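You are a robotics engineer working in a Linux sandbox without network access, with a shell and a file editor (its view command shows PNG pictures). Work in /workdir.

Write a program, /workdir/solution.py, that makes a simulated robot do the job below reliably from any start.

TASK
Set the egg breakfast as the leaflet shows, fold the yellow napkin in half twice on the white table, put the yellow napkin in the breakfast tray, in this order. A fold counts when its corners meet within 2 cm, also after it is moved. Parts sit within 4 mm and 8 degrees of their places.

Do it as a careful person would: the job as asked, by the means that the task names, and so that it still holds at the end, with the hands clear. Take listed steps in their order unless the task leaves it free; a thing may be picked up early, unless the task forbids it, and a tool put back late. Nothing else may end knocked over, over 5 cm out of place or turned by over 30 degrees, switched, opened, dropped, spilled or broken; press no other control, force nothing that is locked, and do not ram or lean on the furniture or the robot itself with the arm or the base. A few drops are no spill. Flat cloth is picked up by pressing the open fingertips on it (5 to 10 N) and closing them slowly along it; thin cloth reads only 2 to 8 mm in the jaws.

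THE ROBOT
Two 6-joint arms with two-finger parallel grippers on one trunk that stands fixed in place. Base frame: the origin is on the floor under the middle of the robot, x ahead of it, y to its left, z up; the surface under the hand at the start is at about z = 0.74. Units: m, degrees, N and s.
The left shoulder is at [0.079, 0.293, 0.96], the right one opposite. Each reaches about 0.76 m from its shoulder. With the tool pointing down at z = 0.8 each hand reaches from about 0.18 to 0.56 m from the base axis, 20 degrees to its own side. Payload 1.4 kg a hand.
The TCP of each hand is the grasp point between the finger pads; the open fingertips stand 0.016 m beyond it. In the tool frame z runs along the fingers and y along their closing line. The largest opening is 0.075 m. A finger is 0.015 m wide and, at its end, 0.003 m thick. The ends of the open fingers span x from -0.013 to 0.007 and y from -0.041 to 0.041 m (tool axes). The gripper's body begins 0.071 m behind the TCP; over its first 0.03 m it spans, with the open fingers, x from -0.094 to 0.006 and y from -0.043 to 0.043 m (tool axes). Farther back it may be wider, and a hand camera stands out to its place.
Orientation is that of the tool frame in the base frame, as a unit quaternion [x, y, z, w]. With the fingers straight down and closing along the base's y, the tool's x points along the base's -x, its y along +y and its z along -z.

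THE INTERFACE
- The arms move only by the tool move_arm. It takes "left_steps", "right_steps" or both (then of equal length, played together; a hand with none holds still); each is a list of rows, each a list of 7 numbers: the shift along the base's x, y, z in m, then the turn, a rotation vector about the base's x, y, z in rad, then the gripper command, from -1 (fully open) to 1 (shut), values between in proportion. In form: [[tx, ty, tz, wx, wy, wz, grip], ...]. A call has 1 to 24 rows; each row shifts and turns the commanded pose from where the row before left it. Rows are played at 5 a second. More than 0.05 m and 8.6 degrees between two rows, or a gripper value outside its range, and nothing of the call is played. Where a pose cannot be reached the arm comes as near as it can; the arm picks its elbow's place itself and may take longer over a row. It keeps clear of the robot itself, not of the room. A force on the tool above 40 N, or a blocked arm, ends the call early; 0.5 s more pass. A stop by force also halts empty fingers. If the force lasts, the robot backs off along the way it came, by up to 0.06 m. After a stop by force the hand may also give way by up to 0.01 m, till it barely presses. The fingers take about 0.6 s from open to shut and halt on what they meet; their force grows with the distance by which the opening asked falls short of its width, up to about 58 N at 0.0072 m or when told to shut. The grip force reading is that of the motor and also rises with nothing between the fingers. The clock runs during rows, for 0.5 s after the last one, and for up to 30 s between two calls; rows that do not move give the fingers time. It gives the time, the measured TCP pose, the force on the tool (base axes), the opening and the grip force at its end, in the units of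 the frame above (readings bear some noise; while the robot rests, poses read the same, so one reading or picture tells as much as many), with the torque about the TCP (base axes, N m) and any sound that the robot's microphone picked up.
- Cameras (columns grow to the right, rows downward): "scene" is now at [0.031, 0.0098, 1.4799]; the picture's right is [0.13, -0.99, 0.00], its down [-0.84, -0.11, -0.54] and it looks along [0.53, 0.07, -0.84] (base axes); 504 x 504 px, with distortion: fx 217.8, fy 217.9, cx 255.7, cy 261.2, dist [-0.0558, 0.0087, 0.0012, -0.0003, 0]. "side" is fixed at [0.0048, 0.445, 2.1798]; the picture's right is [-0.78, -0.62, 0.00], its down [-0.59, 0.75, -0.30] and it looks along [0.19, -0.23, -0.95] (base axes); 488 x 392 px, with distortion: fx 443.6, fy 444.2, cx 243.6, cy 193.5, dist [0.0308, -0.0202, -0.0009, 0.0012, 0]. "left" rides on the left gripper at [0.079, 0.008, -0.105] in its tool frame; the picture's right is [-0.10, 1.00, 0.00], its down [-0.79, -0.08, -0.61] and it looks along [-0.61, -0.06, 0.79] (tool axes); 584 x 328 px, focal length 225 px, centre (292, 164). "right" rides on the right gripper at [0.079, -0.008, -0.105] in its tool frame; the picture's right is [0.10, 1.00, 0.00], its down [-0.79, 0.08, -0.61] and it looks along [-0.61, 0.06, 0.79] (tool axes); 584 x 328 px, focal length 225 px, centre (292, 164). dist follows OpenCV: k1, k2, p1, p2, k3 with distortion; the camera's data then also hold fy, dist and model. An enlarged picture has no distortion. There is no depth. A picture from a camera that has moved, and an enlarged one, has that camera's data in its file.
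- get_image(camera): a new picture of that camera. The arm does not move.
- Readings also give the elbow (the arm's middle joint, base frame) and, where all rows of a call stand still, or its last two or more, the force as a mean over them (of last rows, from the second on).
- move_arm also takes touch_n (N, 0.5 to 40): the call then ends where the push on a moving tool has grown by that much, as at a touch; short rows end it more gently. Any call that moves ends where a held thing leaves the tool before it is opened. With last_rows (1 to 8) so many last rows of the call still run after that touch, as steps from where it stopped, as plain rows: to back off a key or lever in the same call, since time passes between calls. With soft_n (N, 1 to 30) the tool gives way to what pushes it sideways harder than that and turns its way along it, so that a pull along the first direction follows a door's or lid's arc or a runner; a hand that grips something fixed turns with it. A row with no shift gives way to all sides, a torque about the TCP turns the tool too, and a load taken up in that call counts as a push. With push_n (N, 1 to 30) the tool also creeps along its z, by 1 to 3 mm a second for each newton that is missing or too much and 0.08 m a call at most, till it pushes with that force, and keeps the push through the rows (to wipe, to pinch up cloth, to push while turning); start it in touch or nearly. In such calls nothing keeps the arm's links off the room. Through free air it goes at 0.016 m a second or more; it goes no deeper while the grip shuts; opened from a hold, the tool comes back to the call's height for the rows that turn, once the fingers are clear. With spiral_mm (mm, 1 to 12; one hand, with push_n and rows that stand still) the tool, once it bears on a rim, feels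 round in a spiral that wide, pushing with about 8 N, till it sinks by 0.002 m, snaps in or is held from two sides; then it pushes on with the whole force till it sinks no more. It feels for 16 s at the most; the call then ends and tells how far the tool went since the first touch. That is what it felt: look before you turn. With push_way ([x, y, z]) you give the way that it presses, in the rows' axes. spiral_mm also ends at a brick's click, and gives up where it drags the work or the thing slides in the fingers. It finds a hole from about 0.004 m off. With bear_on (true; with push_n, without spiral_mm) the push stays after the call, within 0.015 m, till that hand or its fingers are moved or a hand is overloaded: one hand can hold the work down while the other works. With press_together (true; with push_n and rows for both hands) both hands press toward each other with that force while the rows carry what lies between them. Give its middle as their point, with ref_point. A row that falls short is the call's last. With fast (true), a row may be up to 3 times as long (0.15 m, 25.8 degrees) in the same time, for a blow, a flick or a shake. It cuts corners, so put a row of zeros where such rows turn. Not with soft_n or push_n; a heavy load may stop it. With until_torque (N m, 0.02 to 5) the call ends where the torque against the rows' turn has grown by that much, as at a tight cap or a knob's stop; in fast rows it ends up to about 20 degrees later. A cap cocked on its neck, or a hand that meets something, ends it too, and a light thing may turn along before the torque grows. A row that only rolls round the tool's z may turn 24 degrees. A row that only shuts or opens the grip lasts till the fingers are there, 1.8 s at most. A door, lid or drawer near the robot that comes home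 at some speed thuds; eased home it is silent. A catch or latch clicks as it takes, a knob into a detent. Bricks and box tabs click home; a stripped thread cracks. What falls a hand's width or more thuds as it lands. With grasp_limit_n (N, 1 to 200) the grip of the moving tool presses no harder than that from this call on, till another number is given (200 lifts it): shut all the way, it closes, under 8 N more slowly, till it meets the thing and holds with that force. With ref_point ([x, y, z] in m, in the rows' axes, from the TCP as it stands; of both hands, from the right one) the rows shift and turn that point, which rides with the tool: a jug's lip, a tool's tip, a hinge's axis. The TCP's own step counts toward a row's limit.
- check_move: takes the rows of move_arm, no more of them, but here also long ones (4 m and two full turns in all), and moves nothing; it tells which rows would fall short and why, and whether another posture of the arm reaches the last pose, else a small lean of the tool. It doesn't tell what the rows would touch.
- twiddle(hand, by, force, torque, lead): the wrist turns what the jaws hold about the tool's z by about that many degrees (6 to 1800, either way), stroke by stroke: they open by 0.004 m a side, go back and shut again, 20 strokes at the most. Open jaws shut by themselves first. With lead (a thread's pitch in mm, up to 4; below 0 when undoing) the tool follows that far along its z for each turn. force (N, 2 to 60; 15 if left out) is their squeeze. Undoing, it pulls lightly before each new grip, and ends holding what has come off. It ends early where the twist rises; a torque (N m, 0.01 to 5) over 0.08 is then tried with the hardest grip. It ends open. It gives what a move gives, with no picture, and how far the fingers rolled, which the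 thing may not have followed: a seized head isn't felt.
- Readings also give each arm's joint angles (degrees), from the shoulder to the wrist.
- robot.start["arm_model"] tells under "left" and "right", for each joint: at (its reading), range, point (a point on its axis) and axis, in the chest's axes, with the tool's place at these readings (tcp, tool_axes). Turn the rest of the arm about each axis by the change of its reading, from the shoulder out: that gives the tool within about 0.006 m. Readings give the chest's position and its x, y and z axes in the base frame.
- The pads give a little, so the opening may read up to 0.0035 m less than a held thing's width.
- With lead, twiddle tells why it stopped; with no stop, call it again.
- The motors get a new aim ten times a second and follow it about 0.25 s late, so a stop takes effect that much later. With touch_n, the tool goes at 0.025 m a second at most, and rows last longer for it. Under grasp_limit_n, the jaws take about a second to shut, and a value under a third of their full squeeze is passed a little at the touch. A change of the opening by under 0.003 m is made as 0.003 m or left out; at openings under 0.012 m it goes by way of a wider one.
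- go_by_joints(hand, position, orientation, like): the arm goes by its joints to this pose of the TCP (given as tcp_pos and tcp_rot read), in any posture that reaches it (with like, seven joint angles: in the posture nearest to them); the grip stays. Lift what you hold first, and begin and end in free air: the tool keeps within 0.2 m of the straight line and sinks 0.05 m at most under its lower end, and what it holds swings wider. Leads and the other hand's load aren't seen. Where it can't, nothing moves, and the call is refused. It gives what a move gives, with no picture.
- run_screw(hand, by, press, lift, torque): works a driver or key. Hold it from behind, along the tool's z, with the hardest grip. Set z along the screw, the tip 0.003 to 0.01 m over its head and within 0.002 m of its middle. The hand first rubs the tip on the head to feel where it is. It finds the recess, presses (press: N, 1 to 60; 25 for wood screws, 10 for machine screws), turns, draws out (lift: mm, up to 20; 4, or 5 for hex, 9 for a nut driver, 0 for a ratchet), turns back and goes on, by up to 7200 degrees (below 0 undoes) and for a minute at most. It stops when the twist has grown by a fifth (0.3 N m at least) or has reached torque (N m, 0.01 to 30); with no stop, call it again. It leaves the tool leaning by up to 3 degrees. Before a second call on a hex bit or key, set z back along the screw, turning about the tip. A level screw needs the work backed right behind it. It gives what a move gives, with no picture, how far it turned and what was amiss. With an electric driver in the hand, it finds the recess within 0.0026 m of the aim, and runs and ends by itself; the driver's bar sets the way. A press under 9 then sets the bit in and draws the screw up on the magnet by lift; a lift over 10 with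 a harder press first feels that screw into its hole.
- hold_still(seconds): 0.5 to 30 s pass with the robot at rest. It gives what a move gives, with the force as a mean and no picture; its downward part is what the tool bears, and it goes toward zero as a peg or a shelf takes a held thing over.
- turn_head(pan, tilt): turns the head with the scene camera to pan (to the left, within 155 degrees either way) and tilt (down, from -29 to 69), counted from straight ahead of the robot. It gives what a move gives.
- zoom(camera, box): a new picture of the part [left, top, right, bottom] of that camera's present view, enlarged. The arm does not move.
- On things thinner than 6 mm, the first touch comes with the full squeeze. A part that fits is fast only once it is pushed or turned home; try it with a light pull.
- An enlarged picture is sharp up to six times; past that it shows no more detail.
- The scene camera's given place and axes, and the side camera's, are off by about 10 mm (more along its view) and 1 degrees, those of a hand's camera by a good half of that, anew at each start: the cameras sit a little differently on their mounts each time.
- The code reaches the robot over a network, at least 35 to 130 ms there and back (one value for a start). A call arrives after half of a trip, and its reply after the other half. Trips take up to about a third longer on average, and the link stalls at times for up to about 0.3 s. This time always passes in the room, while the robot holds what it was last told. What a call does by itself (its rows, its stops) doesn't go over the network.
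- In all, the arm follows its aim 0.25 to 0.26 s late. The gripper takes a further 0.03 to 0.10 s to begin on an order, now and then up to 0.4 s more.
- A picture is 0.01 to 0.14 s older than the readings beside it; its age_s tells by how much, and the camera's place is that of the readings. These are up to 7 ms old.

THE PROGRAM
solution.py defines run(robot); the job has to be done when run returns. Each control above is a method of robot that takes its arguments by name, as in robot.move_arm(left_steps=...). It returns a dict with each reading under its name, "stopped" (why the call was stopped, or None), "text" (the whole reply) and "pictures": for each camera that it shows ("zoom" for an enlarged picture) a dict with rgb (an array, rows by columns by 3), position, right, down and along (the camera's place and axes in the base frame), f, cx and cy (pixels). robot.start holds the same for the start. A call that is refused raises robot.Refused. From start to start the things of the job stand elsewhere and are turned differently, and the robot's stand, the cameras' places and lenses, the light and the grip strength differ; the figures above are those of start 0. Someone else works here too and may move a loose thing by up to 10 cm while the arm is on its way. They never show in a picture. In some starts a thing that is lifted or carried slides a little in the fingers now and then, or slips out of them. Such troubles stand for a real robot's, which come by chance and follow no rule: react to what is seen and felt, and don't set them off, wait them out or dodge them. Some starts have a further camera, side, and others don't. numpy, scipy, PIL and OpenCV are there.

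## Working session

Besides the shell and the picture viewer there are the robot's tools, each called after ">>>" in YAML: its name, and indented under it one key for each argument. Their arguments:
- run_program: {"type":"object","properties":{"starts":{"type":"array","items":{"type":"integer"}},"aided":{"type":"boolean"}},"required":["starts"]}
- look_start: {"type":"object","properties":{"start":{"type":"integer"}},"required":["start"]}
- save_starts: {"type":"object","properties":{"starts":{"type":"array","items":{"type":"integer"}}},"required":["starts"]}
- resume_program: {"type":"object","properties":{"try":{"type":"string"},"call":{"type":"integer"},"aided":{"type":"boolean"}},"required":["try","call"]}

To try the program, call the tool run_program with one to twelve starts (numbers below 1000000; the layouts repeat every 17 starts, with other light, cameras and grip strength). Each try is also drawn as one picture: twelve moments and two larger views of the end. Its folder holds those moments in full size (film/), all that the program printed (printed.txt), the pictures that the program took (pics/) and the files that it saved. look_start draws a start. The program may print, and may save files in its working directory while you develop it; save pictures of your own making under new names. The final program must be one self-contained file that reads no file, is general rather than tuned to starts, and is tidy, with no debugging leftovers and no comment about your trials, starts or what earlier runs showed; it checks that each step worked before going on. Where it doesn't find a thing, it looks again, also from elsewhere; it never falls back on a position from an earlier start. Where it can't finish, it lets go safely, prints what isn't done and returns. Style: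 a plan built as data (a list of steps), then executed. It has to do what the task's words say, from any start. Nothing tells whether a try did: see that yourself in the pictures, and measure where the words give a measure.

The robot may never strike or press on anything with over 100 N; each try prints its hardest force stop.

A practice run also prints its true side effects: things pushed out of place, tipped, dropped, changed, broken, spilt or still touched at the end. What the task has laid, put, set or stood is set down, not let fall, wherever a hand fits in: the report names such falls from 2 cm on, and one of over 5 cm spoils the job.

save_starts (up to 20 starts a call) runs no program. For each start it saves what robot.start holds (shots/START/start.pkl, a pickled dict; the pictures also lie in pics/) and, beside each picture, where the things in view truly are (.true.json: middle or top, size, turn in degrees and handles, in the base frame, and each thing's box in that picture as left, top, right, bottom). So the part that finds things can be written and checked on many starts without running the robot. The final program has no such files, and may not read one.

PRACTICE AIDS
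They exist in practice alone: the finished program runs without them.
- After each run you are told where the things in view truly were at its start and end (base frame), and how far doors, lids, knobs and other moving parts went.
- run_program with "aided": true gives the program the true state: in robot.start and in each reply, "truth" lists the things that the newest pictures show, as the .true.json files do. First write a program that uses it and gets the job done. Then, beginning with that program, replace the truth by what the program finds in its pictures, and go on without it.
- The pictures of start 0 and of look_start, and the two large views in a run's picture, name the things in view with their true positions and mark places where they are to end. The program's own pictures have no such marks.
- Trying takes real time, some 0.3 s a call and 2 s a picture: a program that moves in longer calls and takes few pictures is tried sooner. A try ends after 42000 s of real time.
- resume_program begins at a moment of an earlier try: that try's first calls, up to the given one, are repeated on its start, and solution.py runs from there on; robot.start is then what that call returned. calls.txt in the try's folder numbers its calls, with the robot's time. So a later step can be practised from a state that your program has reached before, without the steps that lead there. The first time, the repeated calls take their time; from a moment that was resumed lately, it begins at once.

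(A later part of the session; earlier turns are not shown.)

```bash
cd /workdir && cat src/p1_math.py src/p2_vision.py
```

```text
"""Sets the egg breakfast, folds the napkin twice and lays it in the tray.

Everything is found by fitting the outlines of known shapes to camera pictures.  Poses are 4 x 4
matrices in the base frame; lengths are metres and angles radians, unless a name says degrees.
"""
import cv2
import numpy as np
from scipy.ndimage import maximum_filter, uniform_filter1d
from scipy.spatial.transform import Rotation

MM = 1e-3
DEG = np.pi / 180
TABLE = 0.74
X, Y, Z = np.eye(3)


class Trouble(Exception):
    """A step didn't go as planned."""


# ---------------------------------------------------------------- geometry

def unit(v):
    v = np.asarray(v, float)
    return v / (np.linalg.norm(v, axis=-1, keepdims=True) + 1e-12)


def norm(v):
    return float(np.linalg.norm(v))


def wrap(angle):
    return (angle + np.pi) % (2 * np.pi) - np.pi


def heading(v):
    return float(np.arctan2(v[1], v[0]))


def rot(vector):
    return cv2.Rodrigues(np.asarray(vector, float))[0]


def rotvec(matrix):
    return Rotation.from_matrix(matrix[:3, :3]).as_rotvec()


def pose(position=(0, 0, 0), rotation=None):
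    T = np.eye(4)
    T[:3, 3] = position
    if rotation is not None:
        T[:3, :3] = rotation
    return T


def inv(T):
    return pose(-T[:3, :3].T @ T[:3, 3], T[:3, :3].T)


def apply(T, points):
    return np.asarray(points) @ T[:3, :3].T + T[:3, 3]


def shifted(T, by):
    return pose(T[:3, 3] + by, T[:3, :3])


def nudge(x, pivot):
    """The motion that turns by x[3:] about the pivot and then shifts by x[:3]."""
    R = rot(x[3:])
    return pose(pivot + x[:3] - R @ pivot, R)


def motion(T, pivot):
    """The inverse of nudge."""
    return np.r_[apply(T, pivot) - pivot, rotvec(T)]


def blend(A, B, share):
    return nudge(share * motion(B @ inv(A), A[:3, 3]), A[:3, 3]) @ A


def spread(shift, turn):
    """The covariance of a pose from its standard deviations."""
    return np.diag(np.r_[np.ones(3) * shift, np.ones(3) * turn] ** 2)


def pointing(yaw, tilt=0.0, lean=0.0):
    """A tool rotation: fingers down, tipped towards the heading yaw by tilt and to its left by lean."""
    return rot(yaw * Z) @ rot(lean * X) @ rot(-tilt * Y) @ np.diag([-1.0, 1.0, -1.0])


def segment(a, b, n):
    """Points along a straight edge, each with the step to the next."""
    a, b = np.asarray(a, float), np.asarray(b, float)
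    return np.c_[a + (np.arange(n)[:, None] + 0.5) / n * (b - a), np.tile((b - a) / n, (n, 1))]


def circle(centre, radius, n):
    """Points and steps round a level circle, anticlockwise."""
    a = np.arange(n) * 2 * np.pi / n
    c, s = np.cos(a), np.sin(a)
    return np.c_[centre + radius * np.c_[c, s, 0 * a], a[1] * radius * np.c_[-s, c, 0 * a]]


def backwards(edges):
    return edges * [1, 1, 1, -1, -1, -1]



def box(x0, x1, y0, y1, z0=TABLE, z1=TABLE):
    return np.array([[x, y, z] for x in (x0, x1) for y in (y0, y1) for z in (z0, z1)])


def outside(points, low, high):
    """The signed distances of points from a box."""
    d = np.maximum(low - points, points - high)
    return np.linalg.norm(np.maximum(d, 0), axis=-1) + np.minimum(d.max(-1), 0)

# ---------------------------------------------------------------- pictures and outline fitting

class Picture:
    """An undistorted picture.  Its channels are log brightness, log red/blue and log red/green."""

    def __init__(self, data):
        self.rgb = data['rgb']
        self.size = np.array(self.rgb.shape[1::-1])
        self.pose = self.placed(data)
        self.f, self.centre = data['f'], np.array([data['cx'], data['cy']]) - 0.5
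        log = np.log(cv2.GaussianBlur(self.rgb.astype(np.float32), (0, 0), 0.7) + 12)
        self.channels = np.dstack([log.mean(2), log[..., 0] - log[..., 2], log[..., 0] - log[..., 1]])
        self.blocked = np.zeros(self.rgb.shape[:2], np.uint8)

    @staticmethod
    def placed(data):
        """The camera's pose as the robot gives it."""
        axes = np.array([data['right'], data['down'], data['along']]).T
        return pose(data['position'], Rotation.from_matrix(axes).as_matrix())

    @property
    def eye(self):
        return self.pose[:3, 3]

    def depth(self, points):
        return (points - self.eye) @ self.pose[:3, 2]

    def project(self, points):
        C = (points - self.eye) @ self.pose[:3, :3]
        return C[..., :2] / np.maximum(C[..., 2:], 1e-3) * self.f + self.centre

    def onto(self, pixels, z):
        """Where the pixels' rays meet the level plane at height z."""
        flat = (np.asarray(pixels, float) - self.centre) / self.f
        rays = flat @ self.pose[:3, :2].T + self.pose[:3, 2]
        return self.eye + rays * ((z - self.eye[2]) / rays[..., 2:])

    def shows(self, pixels, border=3):
        inside = ((pixels > border) & (pixels < self.size - 1 - border)).all(-1)
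        at = np.clip(pixels, 0, self.size - 1).astype(int)
        return inside & (self.blocked[at[..., 1], at[..., 0]] == 0)

    def block(self, points, grow=2):
        """Rules out the part of the picture that a convex body covers."""
        points = points[self.depth(points) > 0.01]
        if len(points) > 2:
            hull = cv2.convexHull(np.clip(self.project(points), -3e4, 3e4).astype(np.int32))
            cv2.fillConvexPoly(self.blocked, hull, 1)
            cv2.polylines(self.blocked, [hull], True, 1, 2 * int(grow) + 1)


def sample(image, pixels):
    pixels = pixels.astype(np.float32)
    return cv2.remap(image, pixels[..., 0], pixels[..., 1], cv2.INTER_LINEAR, borderMode=cv2.BORDER_REPLICATE)


# Edges run so that the body is on their left as the camera sees it.  An edge detector gets the steps
# of the channels across an edge, from the body outwards, and tells how much each looks like its edge.

def any_edge(step):
    return (step[..., 0] / 0.035) ** 2 + (step[..., 1] / 0.03) ** 2


def lit_edge(step):
    return (np.minimum(step[..., 0], -0.3 * step[..., 0]) / 0.03) ** 2


def dark_edge(step):
    return (np.maximum(step[..., 0], 0) / 0.08) ** 2


def gated(step, colour_change):
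    """Edges count as far as the colour changes across them in the expected way."""
    return np.clip(5 * uniform_filter1d(colour_change, 5, axis=-1), 0, 1) ** 2 * any_edge(step)


def wood_edge(step):
    return gated(step, (0.17 * step[..., 1] - step[..., 2]) / 0.11)


def blue_edge(step):
    return gated(step, step[..., 1] / 0.3)


def warm_edge(step):
    return gated(step, -step[..., 1] / 0.3)


class Edges:
    """Model edges laid over one picture, with the edge strength found along each one's normal."""

    def __init__(self, picture, T, edges, detector, reach):
        points = apply(T, edges[:, :3])
        pixels = picture.project(points)
        seen = picture.shows(pixels) & (picture.depth(points) > 0.02)
        self.picture, self.points, self.pixels = picture, points[seen], pixels[seen]
        self.count = int(seen.sum())
        if self.count:
            step = 10 * (picture.project(self.points + 0.1 * edges[seen, 3:] @ T[:3, :3].T) - self.pixels)
            along, self.share = unit(step), np.minimum(np.linalg.norm(step, axis=1) / 5, 1)
            self.normal = np.c_[-along[:, 1], along[:, 0]]
            stops = np.arange(-reach - 0.5, reach + 1)
            across = self.pixels[:, None] + stops[:, None] * self.normal[:, None]
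            values = sum(sample(picture.channels, across + k * along[:, None]) for k in (-1.5, 0, 1.5)) / 3
            self.offsets = stops[1:] - 0.5
            self.strength = detector(np.diff(values, axis=1)) * picture.shows(across[:, 1:], 1)

    def pull(self, x, pivot, width):
        """Normal equations that draw the edges, moved by x, to the picture's edges nearby."""
        picture, points = self.picture, apply(nudge(x, pivot), self.points)
        pixels = picture.project(points)
        offset = ((pixels - self.pixels) * self.normal).sum(1)
        weights = self.strength * np.exp(-0.5 * ((self.offsets - offset[:, None]) / width) ** 2)
        total = weights.sum(1)
        miss = weights @ self.offsets / (total + 1e-12) - offset
        trust = self.share * total / (total + 1) / (1 + (2 * miss / width) ** 2)
        inward = -((pixels - picture.centre) * self.normal).sum(1)
        gradient = np.c_[picture.f * self.normal, inward] @ picture.pose[:3, :3].T / picture.depth(points)[:, None]
        J = np.c_[gradient, np.cross(points - pivot - x[:3], gradient)]
        return J.T @ (J * trust[:, None]), J.T @ (trust * miss), trust.sum()


class Fit:
    """A shape's pose, refined from T by its edges in some pictures.

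    The covariance is that of a motion about the pivot.  The search starts `within` so many metres of
    the model's edges.  support is the share of the visible model edges that the pictures bear out.
    """

    def __init__(self, shape, pictures, T, covariance, within, pivot=None):
        self.pivot = T[:3, 3] if pivot is None else pivot
        prior, x = np.linalg.inv(covariance), np.zeros(6)
        self.information, self.support, self.count = np.zeros((6, 6)), 0.0, 0
        scales = [p.f / max(float(p.depth(T[:3, 3])), 0.1) for p in pictures]
        width = within / 2
        while True:
            widths = [max(width * scale, 1.2) for scale in scales]
            now = nudge(x, self.pivot) @ T
            sets = [(Edges(p, now, edges, detector, int(2.5 * w + 2)), w) for p, w in zip(pictures, widths)
                    for edges, detector in shape.edges(apply(inv(now), p.eye), p.f)]
            sets = [(edges, w) for edges, w in sets if edges.count]
            if not sets:
                break
            start, pivot_now = x.copy(), self.pivot + x[:3]
            for _ in range(5):
                pulls = [(edges.pull(x - start, pivot_now, w), 1 / w ** 2) for edges, w in sets]
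                self.information = sum(p[0] * weight for p, weight in pulls)
                drive = sum(p[1] * weight for p, weight in pulls)
                x = x + np.linalg.solve(self.information + prior, drive - prior @ x)
            self.count = sum(edges.share.sum() for edges, _ in sets)
            self.support = sum(p[2] for p, _ in pulls) / self.count
            if max(widths) <= 1.2:
                break
            width /= 2
        self.x, self.pose = x, nudge(x, self.pivot) @ T
        self.covariance = np.linalg.inv(self.information + prior)
        self.strain = float(x @ prior @ x)
```

```bash
cd /workdir && cat src/p3_shapes.py src/p4_robot.py
```

```text
# ---------------------------------------------------------------- the shapes of the things

def facing(edges, eye, up=Z):
    """Turns edges of a face round if the camera sees that face from behind."""
    return edges if (eye - edges[0, :3]) @ up > 0 else backwards(edges)


def rectangle(x0, x1, y0, y1, z, step):
    corners = np.array([[x0, y0, z], [x1, y0, z], [x1, y1, z], [x0, y1, z]])
    return [segment(a, b, max(2, int(norm(b - a) / step))) for a, b in zip(corners, np.roll(corners, -1, 0))]


class Tray:
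    """The breakfast tray: y runs towards its row of rings, and z from its underside."""
    HALF, HEIGHT, FLOOR, WALL = np.array([120, 172]) * MM, 22 * MM, 6 * MM, 8 * MM
    RING_Y, RING_TOP, RING_WALL, ROUND = 133.8 * MM, 12 * MM, 4 * MM, 2 * MM
    RINGS = [(-84 * MM, 19.7 * MM), (-27 * MM, 16.7 * MM), (27 * MM, 16.7 * MM), (84 * MM, 19.7 * MM)]
    REST_X, REST_Y, REST_SEAT, REST_TOP = 22 * MM, 80 * MM, 14 * MM, 19 * MM
    DIVIDER, DIVIDER_TOP = (50 * MM, 56 * MM), 14 * MM
    BED = np.array([0, -57, 6]) * MM

    def distances(self, points):
        """How far points lie from the tray's walls, and over its floor."""
        out = (np.abs(points[:, :2]) - self.HALF).max(1)
        wall = np.hypot(np.maximum(np.abs(out + self.WALL / 2) - self.WALL / 2, 0), np.maximum(points[:, 2] - self.HEIGHT, 0))
        return wall, np.where(out < 0, points[:, 2] - np.where(points[:, 1] > self.DIVIDER[0], self.DIVIDER_TOP, self.FLOOR), 1)

    def edges(self, eye, f):
        (w, l), outline = self.HALF, []
        for side in rectangle(-w, w, -l, l, 0, 6 * MM):
            out = unit(np.cross(side[0, 3:], Z))
            beyond = (eye - side[0, :3]) @ out
            if beyond < 0:
                grazed = unit((eye[2] - self.HEIGHT) * out - beyond * Z)
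                side[:, :3] += self.HEIGHT * Z + self.ROUND * (grazed - out - Z)
            outline.append(side[1:-1])
        tops = []
        for x, radius in self.RINGS:
            centre = np.array([x, self.RING_Y, self.RING_TOP])
            tops += [circle(centre, radius + self.RING_WALL, 40), backwards(circle(centre, radius, 36))]
        tops = np.vstack(tops)
        rays = eye - tops[:, :3]
        at_rim = tops[:, :3] + rays * (self.HEIGHT - self.RING_TOP) / rays[:, 2:]
        in_sight = (np.abs(at_rim[:, :2]) < self.HALF - self.WALL - MM).all(1)
        resolved = f * self.RING_WALL * rays[:, 2] / (rays ** 2).sum(1) > 2.2
        return [(np.vstack(outline), wood_edge), (tops[in_sight & resolved], lit_edge)]


class Turned:
    """A body of revolution about z, given by the radii and heights (mm) of its profile from the foot up."""

    def __init__(self, profile, detector, lines=(), smooth=False):
        self.r, self.h = np.array(profile, float).T * MM
        self.radius, self.height, self.detector, self.lines = self.r.max(), self.h[-1], detector, lines
        lengths = np.r_[0, np.cumsum(np.hypot(np.diff(self.r), np.diff(self.h)))]
        s = np.linspace(0, lengths[-1], 1 + int(lengths[-1] / (1.5 * MM)))
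        r, h = np.interp(s, lengths, self.r), np.interp(s, lengths, self.h)
        self.side = np.c_[r[1:] + r[:-1], h[1:] + h[:-1]] / 2, unit(np.c_[np.diff(h), -np.diff(r)])
        self.rims = [] if smooth else [circle(h * Z, r, 60) for r, h in zip(self.r, self.h) if r > 0.45 * self.radius]
        self.surface = np.vstack([circle(h * Z, r, 16)[:, :3] for r, h in zip(r[::3], h[::3])] +
                                 [circle(self.height * Z, self.r[-1], 16)[:, :3]])

    def distance(self, points):
        """Roughly how far the points lie outside the body."""
        z = points[..., 2]
        out = np.hypot(points[..., 0], points[..., 1]) - np.interp(z, self.h, self.r)
        over = np.maximum(-z, z - self.height)
        return np.where((out > 0) & (over > 0), np.hypot(out, over), np.maximum(out, over))

    def clear(self, edges, eye, steps):
        rays = unit(edges[:, :3] - eye)
        return self.distance(edges[:, None, :3] + steps[:, None] * rays[:, None]).min(1) > -0.12 * MM

    def outline(self, eye):
        (r, h), (nr, nh) = self.side[0].T, self.side[1].T
        cosine = (r - nh * (eye[2] - h) / np.maximum(nr, 1e-3)) / max(np.hypot(eye[0], eye[1]), 1e-6)
        r, h, nr, nh, cosine = (v[np.abs(cosine) < 1] for v in (r, h, nr, nh, cosine))
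        found = []
        for sign in (-1, 1):
            angle = heading(eye) + sign * np.arccos(cosine)
            out = np.c_[np.cos(angle), np.sin(angle), 0 * angle]
            points = out * r[:, None] + h[:, None] * Z
            found.append(np.c_[points, 1.5 * MM * unit(np.cross(eye - points, out * nr[:, None] + nh[:, None] * Z))])
        found += [facing(rim, eye) for rim in self.rims]
        found = np.vstack(found)
        steps = np.array([0.7, 1.5, 3, 6, 10, 15, 21, 28, 36]) * MM
        return found[self.clear(found, eye, np.r_[-steps, steps])]

    def edges(self, eye, f):
        sets = [(self.outline(eye), self.detector)]
        for r, h in self.lines:
            line = circle(h * MM * Z, r * MM, 48)
            sets.append((line[self.clear(line, eye, -np.array([1, 3, 8, 20]) * MM)], any_edge))
        return sets


class Egg(Turned):
    def __init__(self, detector, waist=24.5, power=2.0):
        a = np.linspace(-np.pi / 2, np.pi / 2, 61)
        h = 28.5 * (1 + np.sin(a))
        r = np.cos(a) * (1 - 0.15 * np.sin(a))
        super().__init__(np.c_[21 * r / r.max(), h], detector, smooth=True)

    def outline(self, eye):
        """Points spread evenly round the outline, found as the hull of the surface seen from the eye."""
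        view = unit(eye - self.height / 2 * Z)
        across = unit(np.cross(view, Z + 1e-3 * X))
        angles = np.arange(64) * np.pi / 32
        ways = np.cos(angles)[:, None] * across + np.sin(angles)[:, None] * np.cross(view, across)
        normals = unit(ways + view * self.radius / norm(eye - self.height / 2 * Z))
        level = np.hypot(normals[:, 0], normals[:, 1])
        k = (level[:, None] * self.r + normals[:, 2:] * self.h).argmax(1)
        points = np.c_[unit(normals[:, :2]) * self.r[k, None], self.h[k]]
        return np.c_[points, 2.3 * MM * unit(np.cross(eye - points, normals))]


TRAY = Tray()
CUP = Turned([(19, 0), (19, 5), (7.5, 10), (7.5, 15), (22.7, 31), (23.5, 40.5), (22.3, 42)], blue_edge, [(19.7, 42)])
SHAKER = [(15.5, 0), (16, 0.7), (16, 49), (12, 55), (6, 56)]
SALT, PEPPER = Turned(SHAKER, any_edge, [(16, 44)]), Turned(SHAKER, any_edge, [(16, 44)])
BROWN_EGG, WHITE_EGG = Egg(any_edge), Egg(any_edge)


class Fingers:
    """The outline of the fingers as the hand's own camera sees it, in the tool frame."""
    BACK = np.array([[6, 2.66, 15.5], [5.4, 7.58, -9.8], [5.6, 22.03, -45]]) * MM
    HULL = np.array([[7, 0, 16], [7, 3, 16], [-5, 0, 16], [-13, 0, 8], [-42, 0, -20], [7, 7.6, -10]]) * MM
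    ROOT = np.array([[7, 0, -10], [7, 7.6, -10], [-32, 0, -10], [7, 23, -45], [7, 25, -70], [7, -40, -70],
                     [-94, 0, -60], [-94, 23, -70], [-42, 0, -20]]) * MM

    def __init__(self, gap):
        self.gap = gap

    def both(self, points):
        return [(points + self.gap / 2 * Y) * [1, side, 1] for side in (-1, 1)]

    def edges(self, eye, f):
        found = []
        for side, (tip, knee, root) in zip((-1, 1), self.both(self.BACK)):
            end = np.array([6 * MM, side * (self.gap / 2 + 1.5 * MM), 16 * MM])
            edges = np.vstack([segment(root, knee, 18)[3:-1], segment(knee, tip, 10)[1:-1],
                               segment(end + side * 0.5 * MM * Y, end - side * 0.5 * MM * Y, 3)])
            found.append(edges if side > 0 else backwards(edges))
        return [(np.vstack(found), dark_edge)]


# ---------------------------------------------------------------- the robot

OPEN = 75 * MM
TIP = 16 * MM * Z


class Arm:
    """One arm's kinematics and readings, and the aim that its soft joints need to reach a pose."""
    UPPER, FORE, WRIST, HAND = 0.264, np.array([0.245, 0, 0.06]), 0.074, np.array([0.044, 0, 0.1664])
    FLANGE = np.array([[0, 0, 1.0], [0, 1, 0], [-1, 0, 0]])
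    LOW, HIGH = np.radians([[-140, -85, 24, -86, -86, -115], [140, 114, 165, 86, 86, 115]])
    FRICTION = np.radians([0.3, 0.85, 0.6, 0.5, 0.35, 0.4])
    STIFFNESS = np.array([80, 80, 80, 10, 10, 10])
    SHELL = MM * np.array([[-44, 0, -125, 38], [86, -8, -114, 17], [60, -8, -110, 8], [35, -8, -105, 8]] +
                          [[x, y, -91, 20] for x in (-12, -44, -76) for y in (-36, 0, 36)])
    FINGER = MM * np.array([[5, 1.5, 14, 2], [-3, 1.5, 14, 2], [4, 3, 3, 3.5], [-12, 3, 4, 3.5], [2, 4, -10, 5],
                            [-12, 4, -10, 5], [-26, 4, -10, 5], [-1, 8, -26, 8], [-22, 8, -26, 8], [-42, 7, -27, 7],
                            [-5, 12, -48, 12], [-32, 12, -48, 12], [-62, 11, -49, 11], [-80, 11, -62, 11]])
    BACKLASH = np.radians([0.18, 0, 0, 0.05, 0.07, 0.1])

    def __init__(self, side, start):
        self.side, self.sign = side, 1 if side == 'left' else -1
        self.base = np.array(start['chest position']) + [0.06, 0.3 * self.sign, 0]
        self.errors = np.zeros(15)
        self.read(start)
        self.aim, self.goal, self.way, self.opening = self.forward(self.q), self.q, np.zeros(6), OPEN
        self.push = np.zeros(3)
        self.lag = np.c_[np.zeros(6), self.FRICTION]
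        self.doubt = np.array([np.diag([f, f / 4]) ** 2 for f in self.FRICTION])
        self.mount = inv(self.aim) @ Picture.placed(start['pictures'][side])

    def read(self, reply):
        turn = Rotation.from_quat(reply[self.side + '_tcp_rot']).as_matrix()
        self.q = self.inverse(pose(reply[self.side + '_tcp_pos'], turn))
        self.gap = reply[self.side + '_finger_gap']
        self.force = np.array(reply[self.side + '_wrist_force'])

    def links(self, q):
        """The places of the elbow, of the wrist's two joints and of its motor, and the tool's pose."""
        plane = rot(q[0] * Z)
        elbow = self.base + plane @ (0.02 * X + self.UPPER * rot(q[1] * Y) @ Z)
        knuckle = elbow + plane @ rot((q[1] + q[2] - np.pi / 2) * Y) @ self.FORE
        hand = plane @ rot((q[1] + q[2] + q[3] - np.pi / 2) * Y)
        wrist = knuckle + self.WRIST * hand[:, 0]
        R = hand @ rot(q[4] * Z) @ rot(q[5] * X) @ self.FLANGE
        return elbow, knuckle, wrist, wrist + 0.065 * hand[:, 2], pose(wrist + R @ self.HAND, R)

    def forward(self, q):
        return self.links(q)[-1]

    def spheres(self, T, opening):
        """Centres and radii of spheres that make up the arm with its tool at T, the fingers last."""
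        elbow, knuckle, wrist, motor, _ = self.links(self.inverse(T))
        shares = np.linspace(0, 1, 7)[:, None]
        crook = elbow + 0.3 * rot(0.5 * unit(np.cross(knuckle - elbow, elbow - self.base))) @ (knuckle - elbow)
        links = np.vstack([self.base + shares * (elbow - self.base), crook + shares * (knuckle - crook), wrist, motor])
        radii = np.array([60, 45, 40, 40, 40, 48, 55, 52, 46, 40, 40, 40, 42, 44, 42, 44]) * MM
        hand = np.vstack([self.SHELL * [1, -self.sign, 1, 1]] +
                         [(self.FINGER + [0, opening / 2, 0, 0]) * [1, side, 1, 1] for side in (-1, 1)])
        return np.vstack([links, apply(T, hand[:, :3])]), np.r_[radii, hand[:, 3]]

    def guard(self, T):
        """How far the arm stays from the room that the robot keeps free round its deck, mast and shoulder."""
        centres, radii = self.spheres(T, OPEN)
        radii[[13, 17]] += 10 * MM
        radii[-2 * len(self.FINGER):] += 12 * MM
        centres, radii = centres[9:], radii[9:]
        deck = outside(centres, [-1, -0.427, 0.788], [0.16, 0.427, 0.848])
        mast = np.hypot(centres[:, 0] + 0.038, centres[:, 1]) - 0.02
        shoulder = np.linalg.norm(np.maximum(centres - self.base, [-1, -1, 0]), axis=1) - 0.056
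        return float((np.min([deck, mast, shoulder], axis=0) - radii).min())

    def inverse(self, T):
        """The joint angles for a pose; beyond the arm's reach the elbow is under its limit."""
        wrist = apply(T, -self.HAND) - self.base
        swing = heading(wrist)
        M = rot(-swing * Z) @ T[:3, :3] @ self.FLANGE.T
        pitch = np.arctan2(-M[2, 0], M[0, 0])
        out = np.hypot(wrist[0], wrist[1]) - 0.02 - self.WRIST * np.cos(pitch)
        up = wrist[2] + self.WRIST * np.sin(pitch)
        fore = norm(self.FORE)
        cosine = (out ** 2 + up ** 2 - self.UPPER ** 2 - fore ** 2) / (2 * self.UPPER * fore)
        bend = np.arccos(max(cosine, -1)) if cosine < 1 else -np.sqrt(2 * cosine - 2)
        shoulder = np.arctan2(out, up) - np.arctan2(fore * np.sin(bend), self.UPPER + fore * np.cos(bend))
        elbow = bend + np.arctan2(self.FORE[2], self.FORE[0])
        return np.array([swing, shoulder, elbow, wrap(pitch + np.pi / 2 - shoulder - elbow),
                         np.arcsin(np.clip(M[1, 0], -1, 1)), np.arctan2(-M[1, 2], M[1, 1])])

    def slip(self, q, errors):
        """How far the links stand from the motors' angles: by a fixed offset and by their weight."""
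        upper, fore, hand = np.sin(q[1]), np.sin(q[1] + q[2] - 0.24), np.sin(q[1] + q[2] + q[3])
        return errors[:6] + np.r_[0, errors[6:9] * [upper + 0.6 * fore, fore + 0.4 * hand, hand], 0, 0]

    def true(self, q, errors):
        """Where the tool truly is at these motor angles, given the errors of the joints and the base."""
        return nudge(errors[9:], self.base) @ self.forward(q + self.slip(q, errors) - self.way * self.BACKLASH)

    @property
    def pose(self):
        return self.true(self.q, self.errors)

    @property
    def target(self):
        """The true pose that the tool was last sent to."""
        return self.true(self.goal, self.errors)

    def joints(self, T):
        """The motor angles that bring the tool truly to a pose."""
        q = self.inverse(inv(nudge(self.errors[9:], self.base)) @ T)
        return q - self.slip(q - self.errors[:6], self.errors) + self.way * self.BACKLASH

    def margin(self, T):
        """How far the joints stay from their limits at a pose; below zero it is out of reach."""
        q = self.joints(T)
        return float(np.minimum(q - self.LOW, self.HIGH - q).min())

    def line(self, T, speed=0.12, start=None):
        """Poses, one for each row, that ease along the straight line to T."""
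        start = self.target if start is None else start
        step = motion(T @ inv(start), start[:3, 3])
        return [blend(start, T, s) for s in eased(max(norm(step[:3]), 0.25 * norm(step[3:])), speed)]

    def sweep(self, T, speed=0.18, rise=0.0):
        """Poses that ease to T by an even turn of all joints, with the shoulder raised on the way."""
        a, b = self.inverse(self.target), self.inverse(T)
        length = max(norm(T[:3, 3] - self.target[:3, 3]), np.abs((b - a) * [0.45, 0.4, 0.35, 0.25, 0.25, 0.25]).max())
        return [self.forward(a + s * (b - a) - rise * (1 - (2 * s - 1) ** 4) * np.eye(6)[1])
                for s in eased(length + 0.6 * rise, speed)]

    def aim_at(self, T):
        """The pose to command: each joint is aimed past its goal by as much as it trails."""
        step = self.joints(T) - self.goal
        self.way = np.where(np.abs(step) > 0.04 * DEG, np.sign(step), self.way)
        self.goal = np.where(np.abs(step) > 0.04 * DEG, self.joints(T), self.goal)
        return self.forward(self.goal + self.lag[:, 0] + self.way * self.lag[:, 1] + self.give(self.goal))

    def give(self, q):
        """How far the joints give way when the fingertips exert the push."""
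        if not self.push.any():
            return np.zeros(6)
        tips = np.array([apply(self.forward(q + step), TIP) for step in 1e-5 * np.eye(7, 6)])
        return (tips[:6] - tips[6]) / 1e-5 @ self.push / self.STIFFNESS

    def learn(self, before):
        """Updates the joints' lags after a free move from the angles `before`."""
        trailing = self.inverse(self.aim) - self.q
        travel = norm(self.q - before)
        for j, way in enumerate(self.way):
            self.doubt[j] += np.diag([0.3, 0.15]) ** 2 * self.FRICTION[j] ** 2 * (0.05 + min(travel, 1))
            h = np.array([1, way])
            noise = 0.06 * DEG if way else self.FRICTION[j]
            gain = self.doubt[j] @ h / (h @ self.doubt[j] @ h + noise ** 2)
            self.lag[j] += gain * (trailing[j] - h @ self.lag[j])
            self.doubt[j] -= np.outer(gain, h @ self.doubt[j])
        self.lag[:, 1] = np.clip(self.lag[:, 1], 0.3 * self.FRICTION, 2.5 * self.FRICTION)

    def lose_track(self):
        """Guesses the command after the robot has changed it by itself."""
        self.goal = self.q
        self.aim = self.forward(self.q + self.way * self.lag[:, 1])
        self.lag[:, 0] = 0
        self.doubt[:, 0, 0] += (2 * self.FRICTION) ** 2


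def eased(length, speed):
    """The shares of a way that are done after each row, with a soft start and end."""
    n = max(1, int(np.ceil(5 * length / speed + min(2.0, length / (3 * MM)) - 1)))
    rates = np.minimum(np.minimum(np.arange(n) + 1, n - np.arange(n)), 2.5)
    return np.cumsum(rates) / rates.sum()


def grip_command(opening):
    return float(np.clip(1 - 2 * opening / OPEN, -1, 1))


class Body:
    """Both arms and the cameras."""

    def __init__(self, robot):
        self.robot = robot
        self.left, self.right = self.arms = [Arm(side, robot.start) for side in ('left', 'right')]
        self.lenses = dict(robot.start['pictures'])

    def call(self, control, **arguments):
        reply = getattr(self.robot, control)(**arguments)
        for arm in self.arms:
            arm.read(reply)
        return reply

    def play(self, aims, openings=None, **options):
        """Commands the aims, a list of poses for each arm, row by row.  Returns the last reply."""
        rows = {arm: [] for arm in aims}
        for k in range(max(map(len, aims.values()))):
            steps = {}
            for arm, path in aims.items():
                aim = path[min(k, len(path) - 1)]
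                steps[arm], arm.aim = motion(aim @ inv(arm.aim), arm.aim[:3, 3]), aim
                if openings and arm in openings:
                    arm.opening = openings[arm][min(k, len(openings[arm]) - 1)]
            parts = 1 + int(max(max(norm(s[:3]) / 0.049, norm(s[3:]) / (8.4 * DEG)) for s in steps.values()))
            for arm, step in steps.items():
                rows[arm] += [[*(step / parts).tolist(), grip_command(arm.opening)]] * parts
        count = len(next(iter(rows.values())))
        size = int(np.ceil(count / np.ceil(count / 24)))
        for k in range(0, count, size):
            reply = self.call('move_arm', **{arm.side + '_steps': r[k:k + size] for arm, r in rows.items()}, **options)
            short = "robot's body" in reply['text']
            if reply['stopped'] or short:
                break
        if reply['stopped'] or short:
            for arm in aims:
                arm.lose_track()
        if short:
            raise Trouble('an arm came too near the robot itself')
        return reply

    def move(self, paths, openings=None, rest=0, free=True, **options):
        """Takes the tools along true poses.  Only a move through free air teaches the joints' lags."""
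        before = {arm: arm.q for arm in paths}
        for arm, path in paths.items():
            if arm.margin(path[-1]) < -1.5 * DEG:
                raise Trouble(f'the {arm.side} arm cannot reach there')
        aims = {arm: [arm.aim_at(T) for T in path + path[-1:] * rest] for arm, path in paths.items()}
        reply = self.play(aims, openings, **options)
        if reply['stopped'] and free:
            raise Trouble('a move was stopped: ' + str(reply['stopped']))
        for arm in paths:
            if free:
                arm.learn(before[arm])
        return reply

    def settle(self, targets, within=0.6 * MM, tries=4):
        """Corrects the tools until they rest at their targets."""
        for _ in range(tries):
            off = {arm: T for arm, T in targets.items() if norm(arm.pose[:3, 3] - T[:3, 3]) > within}
            if not off:
                break
            for arm in off:
                arm.goal = arm.q
            self.move({arm: [T] for arm, T in off.items()}, rest=1)

    def grip(self, arm, opening, rows=1, **options):
        """Changes the opening evenly over so many rows."""
        openings = np.linspace(min(arm.opening, OPEN), opening, rows + 1)[1:]
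        return self.play({arm: [arm.aim] * rows}, {arm: openings}, **options)

    def picture(self, camera, box=None):
        """The camera's whole picture, or an enlarged part of it."""
        if box is None:
            return Picture(self.robot.get_image(camera=camera)['pictures'][camera])
        return Picture(self.robot.zoom(camera=camera, box=[int(round(v)) for v in box])['pictures']['zoom'])
```

```bash
cd /workdir && cat src/p5_belief.py src/p7_cell.py src/dev.py build.sh src/off.py
```

```text
# ---------------------------------------------------------------- calibration

class Belief:
    """A Kalman filter over the tray's pose and the errors of the cameras' mounts and of the arms."""
    SCENE, TRAY = slice(0, 6), slice(6, 9)
    JOINTS, MOUNT = {'left': slice(9, 24), 'right': slice(30, 45)}, {'left': slice(24, 30), 'right': slice(45, 51)}

    def __init__(self, body):
        self.body = body
        joints, sag = np.radians([0.8, 1, 1, 2, 2, 2]), np.radians([0.4, 0.6, 0.3])
        base, mount = np.r_[[4 * MM] * 3, [0.3 * DEG] * 3], np.r_[3 * MM, 3 * MM, 6 * MM, [0.35 * DEG] * 3]
        scene = np.r_[7 * MM, 7 * MM, 15 * MM, [0.8 * DEG] * 3]
        self.P = np.diag(np.r_[scene, np.zeros(3), np.tile(np.r_[joints, sag, base, mount], 2)] ** 2)
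        self.x = np.zeros(len(self.P))

    @property
    def tray(self):
        return self.tray_at(self.x)

    def tray_at(self, x):
        east, north, turn = x[self.TRAY]
        return pose([east, north, TABLE], rot(turn * Z))

    def put_tray(self, T, shift=8 * MM, turn=3 * DEG):
        """Forgets where the tray was, and takes T as the new guess."""
        self.x[self.TRAY] = T[0, 3], T[1, 3], heading(T[:, 0])
        self.P[self.TRAY], self.P[:, self.TRAY] = 0, 0
        self.P[self.TRAY, self.TRAY] = np.diag([shift, shift, turn]) ** 2

    def mount(self, arm, x):
        return arm.mount @ nudge(x[self.MOUNT[arm.side]], np.zeros(3))

    def camera(self, arm, x):
        """The true pose of an arm's camera or, with no arm, of the scene camera."""
        if arm is None:
            return Picture.placed(self.body.lenses['scene']) @ nudge(x[self.SCENE], np.zeros(3))
        return arm.true(arm.q, x[self.JOINTS[arm.side]]) @ self.mount(arm, x)

    def look(self, arm=None, around=None):
        """A picture with its true pose: the whole view, or one enlarged to hold the points `around`."""
        name = arm.side if arm else 'scene'
        lens, camera = self.body.lenses[name], self.camera(arm, self.x)
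        picture = self.body.picture(name, None if around is None else frame(lens, apply(inv(camera), around)))
        if arm:
            arm.q = arm.inverse(picture.pose @ inv(arm.mount))
        picture.pose = self.camera(arm, self.x)
        if arm:
            fingers = Fingers(arm.gap)
            for part in fingers.both(fingers.HULL) + fingers.both(fingers.ROOT):
                picture.block(apply(arm.pose, part), 4 * picture.f / lens['f'])
        return picture

    def observe(self, pictures, shape, relative, slack, within, pivot=None, least=0.3):
        """Fits a shape whose pose in the camera's frame is relative(x), and learns from a good fit."""
        camera = pictures[0].pose
        T = camera @ relative(self.x)
        pivot = T[:3, 3] if pivot is None else pivot
        steps = 1e-5 * np.eye(len(self.x))
        H = np.array([motion(camera @ relative(self.x + step) @ inv(T), pivot) for step in steps]).T / 1e-5
        S = H @ self.P @ H.T + slack
        fit = Fit(shape, pictures, T, S, within, pivot)
        if fit.support < least or fit.count < 20 or fit.strain > 60:
            return None
        gain = self.P @ H.T @ np.linalg.inv(S)
        self.x += gain @ fit.x
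        self.P -= gain @ (S - fit.covariance) @ gain.T
        for arm in self.body.arms:
            arm.errors = self.x[self.JOINTS[arm.side]].copy()
        return fit

    def see_tray(self, arm, pictures, within):
        """Learns from pictures of the tray, and corrects their poses by it."""
        slack = spread(1.2 * MM, 0.25 * DEG) if arm else spread(0.6 * MM, 0.15 * DEG)
        fit = self.observe(pictures, TRAY, lambda x: inv(self.camera(arm, x)) @ self.tray_at(x), slack, within)
        if fit:
            for picture in pictures:
                picture.pose = self.tray @ inv(fit.pose) @ picture.pose
        return fit

    def see_fingers(self, arm, picture):
        """Learns from the fingers' outline how the hand's camera is mounted."""
        blocked, picture.blocked = picture.blocked, np.zeros_like(picture.blocked)
        fit = self.observe([picture], Fingers(arm.gap), lambda x: inv(self.mount(arm, x)),
                           spread(0.3 * MM, 0.1 * DEG), 8 * MM)
        picture.pose, picture.blocked = self.camera(arm, self.x), blocked
        return fit


def frame(lens, points):
    """The box of a camera's picture, in its own proportions, that holds points of the camera's frame."""
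    size = np.array(lens['rgb'].shape[1::-1], float)
    pixels = points[:, :2] / np.maximum(points[:, 2:], 0.02) * lens['f'] + [lens['cx'], lens['cy']]
    low, high = np.clip(pixels.min(0), 0, size), np.clip(pixels.max(0), 0, size)
    half = size * max(((high - low) / size).max(), 1 / 6) / 2
    middle = np.clip((low + high) / 2, half, size - half)
    return np.r_[middle - half, middle + half]

# ---------------------------------------------------------------- the work cell

SAFE = TABLE + 0.14


class Thing:
    """A shape at a pose."""

    def __init__(self, shape, T):
        self.shape, self.pose = shape, T

    def distance(self, points):
        return self.shape.distance(apply(inv(self.pose), points))


class Cell:
    """The robot together with what it knows of itself and of the tray."""

    def __init__(self, robot):
        self.body = Body(robot)
        self.belief = Belief(self.body)
        self.things = []
        self.near, self.left = 0.0, 1.0

    def clearance(self, arm, T, opening, without=(), touching=False):
        """How far an arm with its tool at T stays from the table, the tray and the things.

        With `touching`, the fingers may touch the table and the tray's floor.
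        """
        centres, radii = arm.spheres(T, opening)
        wall, floor = TRAY.distances(apply(inv(self.belief.tray), centres))
        floor = np.minimum(floor, outside(centres, [self.near, -2, 0], [2, self.left, TABLE]))
        if touching:
            floor[-2 * len(arm.FINGER):] = 1
        gaps = [wall, floor] + [thing.distance(centres) for thing in self.things if thing not in without]
        return float((np.min(gaps, axis=0) - radii).min())

    def apart(self, poses, opening=OPEN):
        """How far the arms stay from each other; one with no pose given stays where it is."""
        (a, ra), (b, rb) = (arm.spheres(poses[arm] if arm in poses else arm.target, opening) for arm in self.body.arms)
        return float((np.linalg.norm(a[:, None] - b, axis=2) - ra[:, None] - rb).min())

    def travel(self, targets, openings=None, load=0.0, speed=0.18):
        """Swings tools to their targets, as high as it takes to pass all else with a load that long."""
        paths = {}
        for arm, T in targets.items():
            if arm.margin(T) < 0:
                raise Trouble(f'the {arm.side} arm cannot reach there')

            def room(P):
                return min(self.clearance(arm, shifted(P, -load * Z), OPEN), arm.guard(P), self.apart({arm: P}))

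            wanted = min(30 * MM, room(arm.target) - MM, room(T) - MM)
            options = [arm.sweep(T, speed, rise * DEG) for rise in (0, 6, 13, 22, 35)]
            paths[arm] = max(options, key=lambda path: min(wanted, *map(room, path)))
        return self.body.move(paths, openings and {arm: [opening] for arm, opening in openings.items()}, rest=1)

    def park(self, *arms):
        """Swings arms to the sides, out of the scene camera's view of the table."""
        self.travel({arm: arm.forward(np.radians([72 * arm.sign, 14, 82, 80, 0, 0])) for arm in arms}, speed=0.22)

    def tray_view(self, arm, turn, tilt, lean, distance):
        """A reachable pose, clear of the table, from which the hand's camera has the tray in view."""
        centre = self.belief.tray[:3, 3]
        outward = unit((centre - arm.base) * [1, 1, 0])
        R = pointing(heading(outward) + turn * DEG, tilt * DEG, lean * DEG)
        position = centre - R @ (arm.mount[:3, 3] + distance * unit([-0.35, 0, 1]))
        position[2] = max(position[2], SAFE)
        for back in np.arange(0, 0.4, 0.02):
            T = pose(position - back * outward, R)
            if arm.margin(T) > 4 * DEG:
                return T
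        return None

    def calibrate(self, arm, views):
        body, belief, good = self.body, self.belief, 0
        for view in views:
            T = self.tray_view(arm, *view)
            if T is None:
                continue
            self.travel({arm: T})
            picture = belief.look(arm)
            belief.see_fingers(arm, picture)
            fit = belief.see_tray(arm, [picture], 40 * MM if good == 0 else 15 * MM)
            good += fit is not None
        return good

# ---- development only
import pickle, time, traceback, base64, zlib
np.set_printoptions(precision=2,suppress=True,linewidth=220,legacy='1.25')
def strip(r):
    return {a:(b if a!='pictures' else {c:{x:y for x,y in d.items() if x!='rgb'} for c,d in b.items()}) for a,b in r.items() if a!='text'}
class Recorder:
    def __init__(s,robot):
        s.robot=robot; s.start=robot.start; s.Refused=robot.Refused; s.log=[('start',{},strip(robot.start))]; s.truth={}; s.lines=[]; s.t=0; s.t0=time.time(); s.note(robot.start)
    def note(s,r):
        s.t=r.get('t',s.t)
        if 'truth' in r:
            s.seen=r['truth']
            for n in {t['name'] for t in r['truth']}: s.truth[n]=[t for t in r['truth'] if t['name']==n]
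    def __getattr__(s,name):
        def call(**k):
            r=getattr(s.robot,name)(**k); s.log.append((name,k,dict(strip(r),text=r.get('text','')[:3000]))); s.note(r)
            odd=[l for l in r.get('text','').split('\n') if l.strip() and not l.startswith(('t:','left_','right_','chest','head','truth','picture','zoom','scene')) and 'joints allow' not in l]
            if odd and name not in ('zoom','get_image'): s.say('!!',name,' | '.join(odd)[:300])
            return r
        return call
    def say(s,*a): s.lines.append(f'[{len(s.log)-1} t={s.t:.0f} r={time.time()-s.t0:.0f}] '+' '.join(map(str,a)))
def recorded(fn):
    def run(robot):
        rec=Recorder(robot)
        try: fn(rec)
        except Exception: print(traceback.format_exc()[-1500:])
        finally: pickle.dump(rec.log,open('log.pkl','wb')); pickle.dump(rec.__dict__.get('data'),open('data.pkl','wb')); open('log.txt','w').write('\n'.join(rec.lines)+'\n')
    return run
def mm(v): return np.round(np.asarray(v)*1000,1)
def true_pose(t): return pose([t['centre'][0],t['centre'][1],TABLE],rot(t['yaw']*DEG*Z))
SIG={0: [0.46, -0.02], 1: [0.444, -0.028], 2: [0.522, -0.155], 3: [0.502, -0.083], 4: [0.393, -0.063], 5: [0.479, -0.115], 6: [0.467, -0.162], 7: [0.455, -0.119], 8: [0.491, -0.028], 9: [0.526, -0.123], 10: [0.525, -0.217], 11: [0.406, -0.057], 12: [0.461, -0.113], 13: [0.41, -0.108], 14: [0.477, -0.071], 15: [0.404, -0.137], 16: [0.495, -0.242]}
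def layout(robot):
    c=np.array(robot.truth['breakfast tray'][0]['centre'][:2]); return min(SIG,key=lambda i:norm(c-SIG[i]))
#!/bin/bash
cd /workdir
if [ -z "$1" ]; then cat src/p[0-9]*.py > solution.py; else cat src/p[0-9]*.py src/dev.py "$@" > solution.py; fi
python3 - <<'P'
import ast,collections
t=ast.parse(open('solution.py').read()); n=collections.Counter()
for s in t.body:
    if isinstance(s,(ast.FunctionDef,ast.ClassDef)): n[s.name]+=1
    elif isinstance(s,ast.Assign):
        for x in s.targets:
            for y in ast.walk(x):
                if isinstance(y,ast.Name) and isinstance(y.ctx,ast.Store): n[y.id]+=1
print('duplicates:',[k for k,v in n.items() if v>1])
P
wc -l solution.py
# offline helpers
import glob, json, pickle, sys, time
exec(''.join(open(f).read() for f in sorted(glob.glob('/workdir/src/p[0-9]*.py'))))
np.set_printoptions(precision=2,suppress=True,linewidth=220,legacy='1.25')
def loadd(f):
    d=json.load(open(f.replace('.png','.json'))); d['rgb']=cv2.imread(f)[...,::-1].copy(); return d
def load(f): return Picture(loadd(f))
def draw(p,P,col=(255,0,255),k=1,im=None):
    im=cv2.resize(p.rgb,None,fx=k,fy=k,interpolation=cv2.INTER_CUBIC) if im is None else im
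    P=P[p.depth(P)>0.01]
    for u in (p.project(P)+.5)*k-.5:
        if 0<=u[0]<im.shape[1]-2 and 0<=u[1]<im.shape[0]-2: x,y=int(u[0]+.5),int(u[1]+.5); im[y:y+2,x:x+2]=col
    return im
def overlay(p,shape,T,col=(255,0,255),k=1,im=None):
    return draw(p,apply(T,np.vstack([e for e,_ in shape.edges(apply(inv(T),p.eye),p.f)])[:,:3]),col,k,im)
def grid(ims,cols,f='tmp/m.png',scale=1):
    h=max(i.shape[0] for i in ims); w=max(i.shape[1] for i in ims); rows=-(-len(ims)//cols)
    M=np.zeros((rows*h,cols*w,3),np.uint8)
    for k,i in enumerate(ims): M[k//cols*h:k//cols*h+i.shape[0],k%cols*w:k%cols*w+i.shape[1]]=i
    cv2.imwrite(f,cv2.resize(M,None,fx=scale,fy=scale,interpolation=cv2.INTER_AREA)[...,::-1])
class Replay:
    """Plays back a run's replies."""
    class Refused(Exception): pass
    class End(BaseException): pass
    def __init__(s,d,strict=False):
        s.d=d; s.log=pickle.load(open(d+'/log.pkl','rb')); s.k=0; s.strict=strict
        files=sorted(glob.glob(d+'/pics/*.png')); nums=sorted({int(f.split('/')[-1].split('_')[0]) for f in files})
        ks=[k for k,l in enumerate(s.log) if l[2].get('pictures')]
        s.num=dict(zip(ks,nums)) if len(ks)==len(nums) else dict(zip(ks[::-1],nums[::-1])); s.start=s.reply(0)
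    def reply(s,k):
        r=dict(s.log[k][2]); r['pictures']={c:dict(v,rgb=cv2.imread(f'{s.d}/pics/{s.num[k]:03d}_{c}.png')[...,::-1].copy()) for c,v in r.get('pictures',{}).items()}
        return r
    def __getattr__(s,name):
        def call(**k):
            s.k+=1
            if s.k>=len(s.log) or s.log[s.k][0]!=name: raise Replay.End(f'replay ends at {s.k}: {name}')
            return s.reply(s.k)
        return call
def mkpic(o):
    c=o['cam']; p=Picture(dict(rgb=o['rgb'],position=c[:3,3],right=c[:3,0],down=c[:3,1],along=c[:3,2],f=o['f'],cx=o['c'][0]+.5,cy=o['c'][1]+.5)); p.blocked=o['blocked']; return p
def dots(p,shape,T,k,col=(0,255,255),im=None):
    im=cv2.resize(p.rgb,None,fx=k,fy=k,interpolation=cv2.INTER_CUBIC) if im is None else im
    P=apply(T,np.vstack([e for e,_ in shape.edges(apply(inv(T),p.eye),p.f)])[:,:3]); u=p.project(P); u=u[p.shows(u)&(p.depth(P)>.01)]
    for x,y in ((u+.5)*k-.5+.5).astype(int): im[y,x]=col
    return im
def measure(p,T,edges,det,width=1.5):
    """measured offsets along normals, for shape fitting"""
    P=apply(T,edges[:,:3]); u=p.project(P); seen=p.shows(u)&(p.depth(P)>.02)
    E=Edges(p,T,edges,det,int(2.5*width+2))
    if not E.count: return None
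    off=np.zeros(E.count)
    for _ in range(4):
        w=E.strength*np.exp(-.5*((E.offsets-off[:,None])/width)**2); tot=w.sum(1); off=w@E.offsets/(tot+1e-12)
    return seen,E.pixels+off[:,None]*E.normal,E.normal,E.share*tot/(tot+1)/(1+(off/width)**2)
def shapefit(views,model,th,sd,widths=(3,2,1.5,1.2,1.2),psd=(.02,.05)):
    """views: list of [pictures, T]; model(th,eye,ref)->list of (edges,detector) with a fixed count for given ref"""
    th=np.array(th,float); th0=th.copy(); sd=np.array(sd,float); n=len(th)
    for width in widths:
        N=np.diag(1/sd**2); g=(th0-th)/sd**2; keep=[]; ss=sw=0
        for v in views:
            pics,T=v[:2]; Js=[];rs=[];ws=[]; piv=T[:3,3]
            for p in pics:
                eye=apply(inv(T),p.eye); base=model(th,eye,th); pert=[model(th+1e-2*e,eye,th) for e in np.eye(n)]
                for k,(ed,det) in enumerate(base):
                    if len(ed)==0: continue
                    m=measure(p,T,ed,det,width)
                    if m is None: continue
                    seen,u,nn,w=m; f=lambda P:((p.project(P[seen])-u)*nn).sum(1); P=apply(T,ed[:,:3]); r=f(P)
                    J=[(f(apply(nudge(1e-5*e,piv),P))-r)/1e-5 for e in np.eye(6)]+[(f(apply(T,q[k][0][:,:3]))-r)/1e-2 for q in pert]
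                    Js.append(np.array(J).T); rs.append(r); ws.append(w)
            if not Js: continue
            J=np.vstack(Js); r=np.concatenate(rs); w=np.concatenate(ws)/.5**2; ss+=(w*r*r).sum(); sw+=w.sum()
            A=J.T@(J*w[:,None]); b=-J.T@(w*r); A[:6,:6]+=np.linalg.inv(v[2] if len(v)>2 else spread(*psd))
            Ai=np.linalg.inv(A[:6,:6]); N+=A[6:,6:]-A[6:,:6]@Ai@A[:6,6:]; g+=b[6:]-A[6:,:6]@Ai@b[:6]; keep.append((v,Ai,A[:6,6:],b[:6]))
        d=np.linalg.solve(N,g); th+=d
        for v,Ai,B,b in keep: v[1]=nudge(Ai@(b-B@d),v[1][:3,3])@v[1]
    print('rms px',round(np.sqrt(ss/sw),3),'\n th',th,'\n sd',np.sqrt(np.diag(np.linalg.inv(N))))
    return th
```

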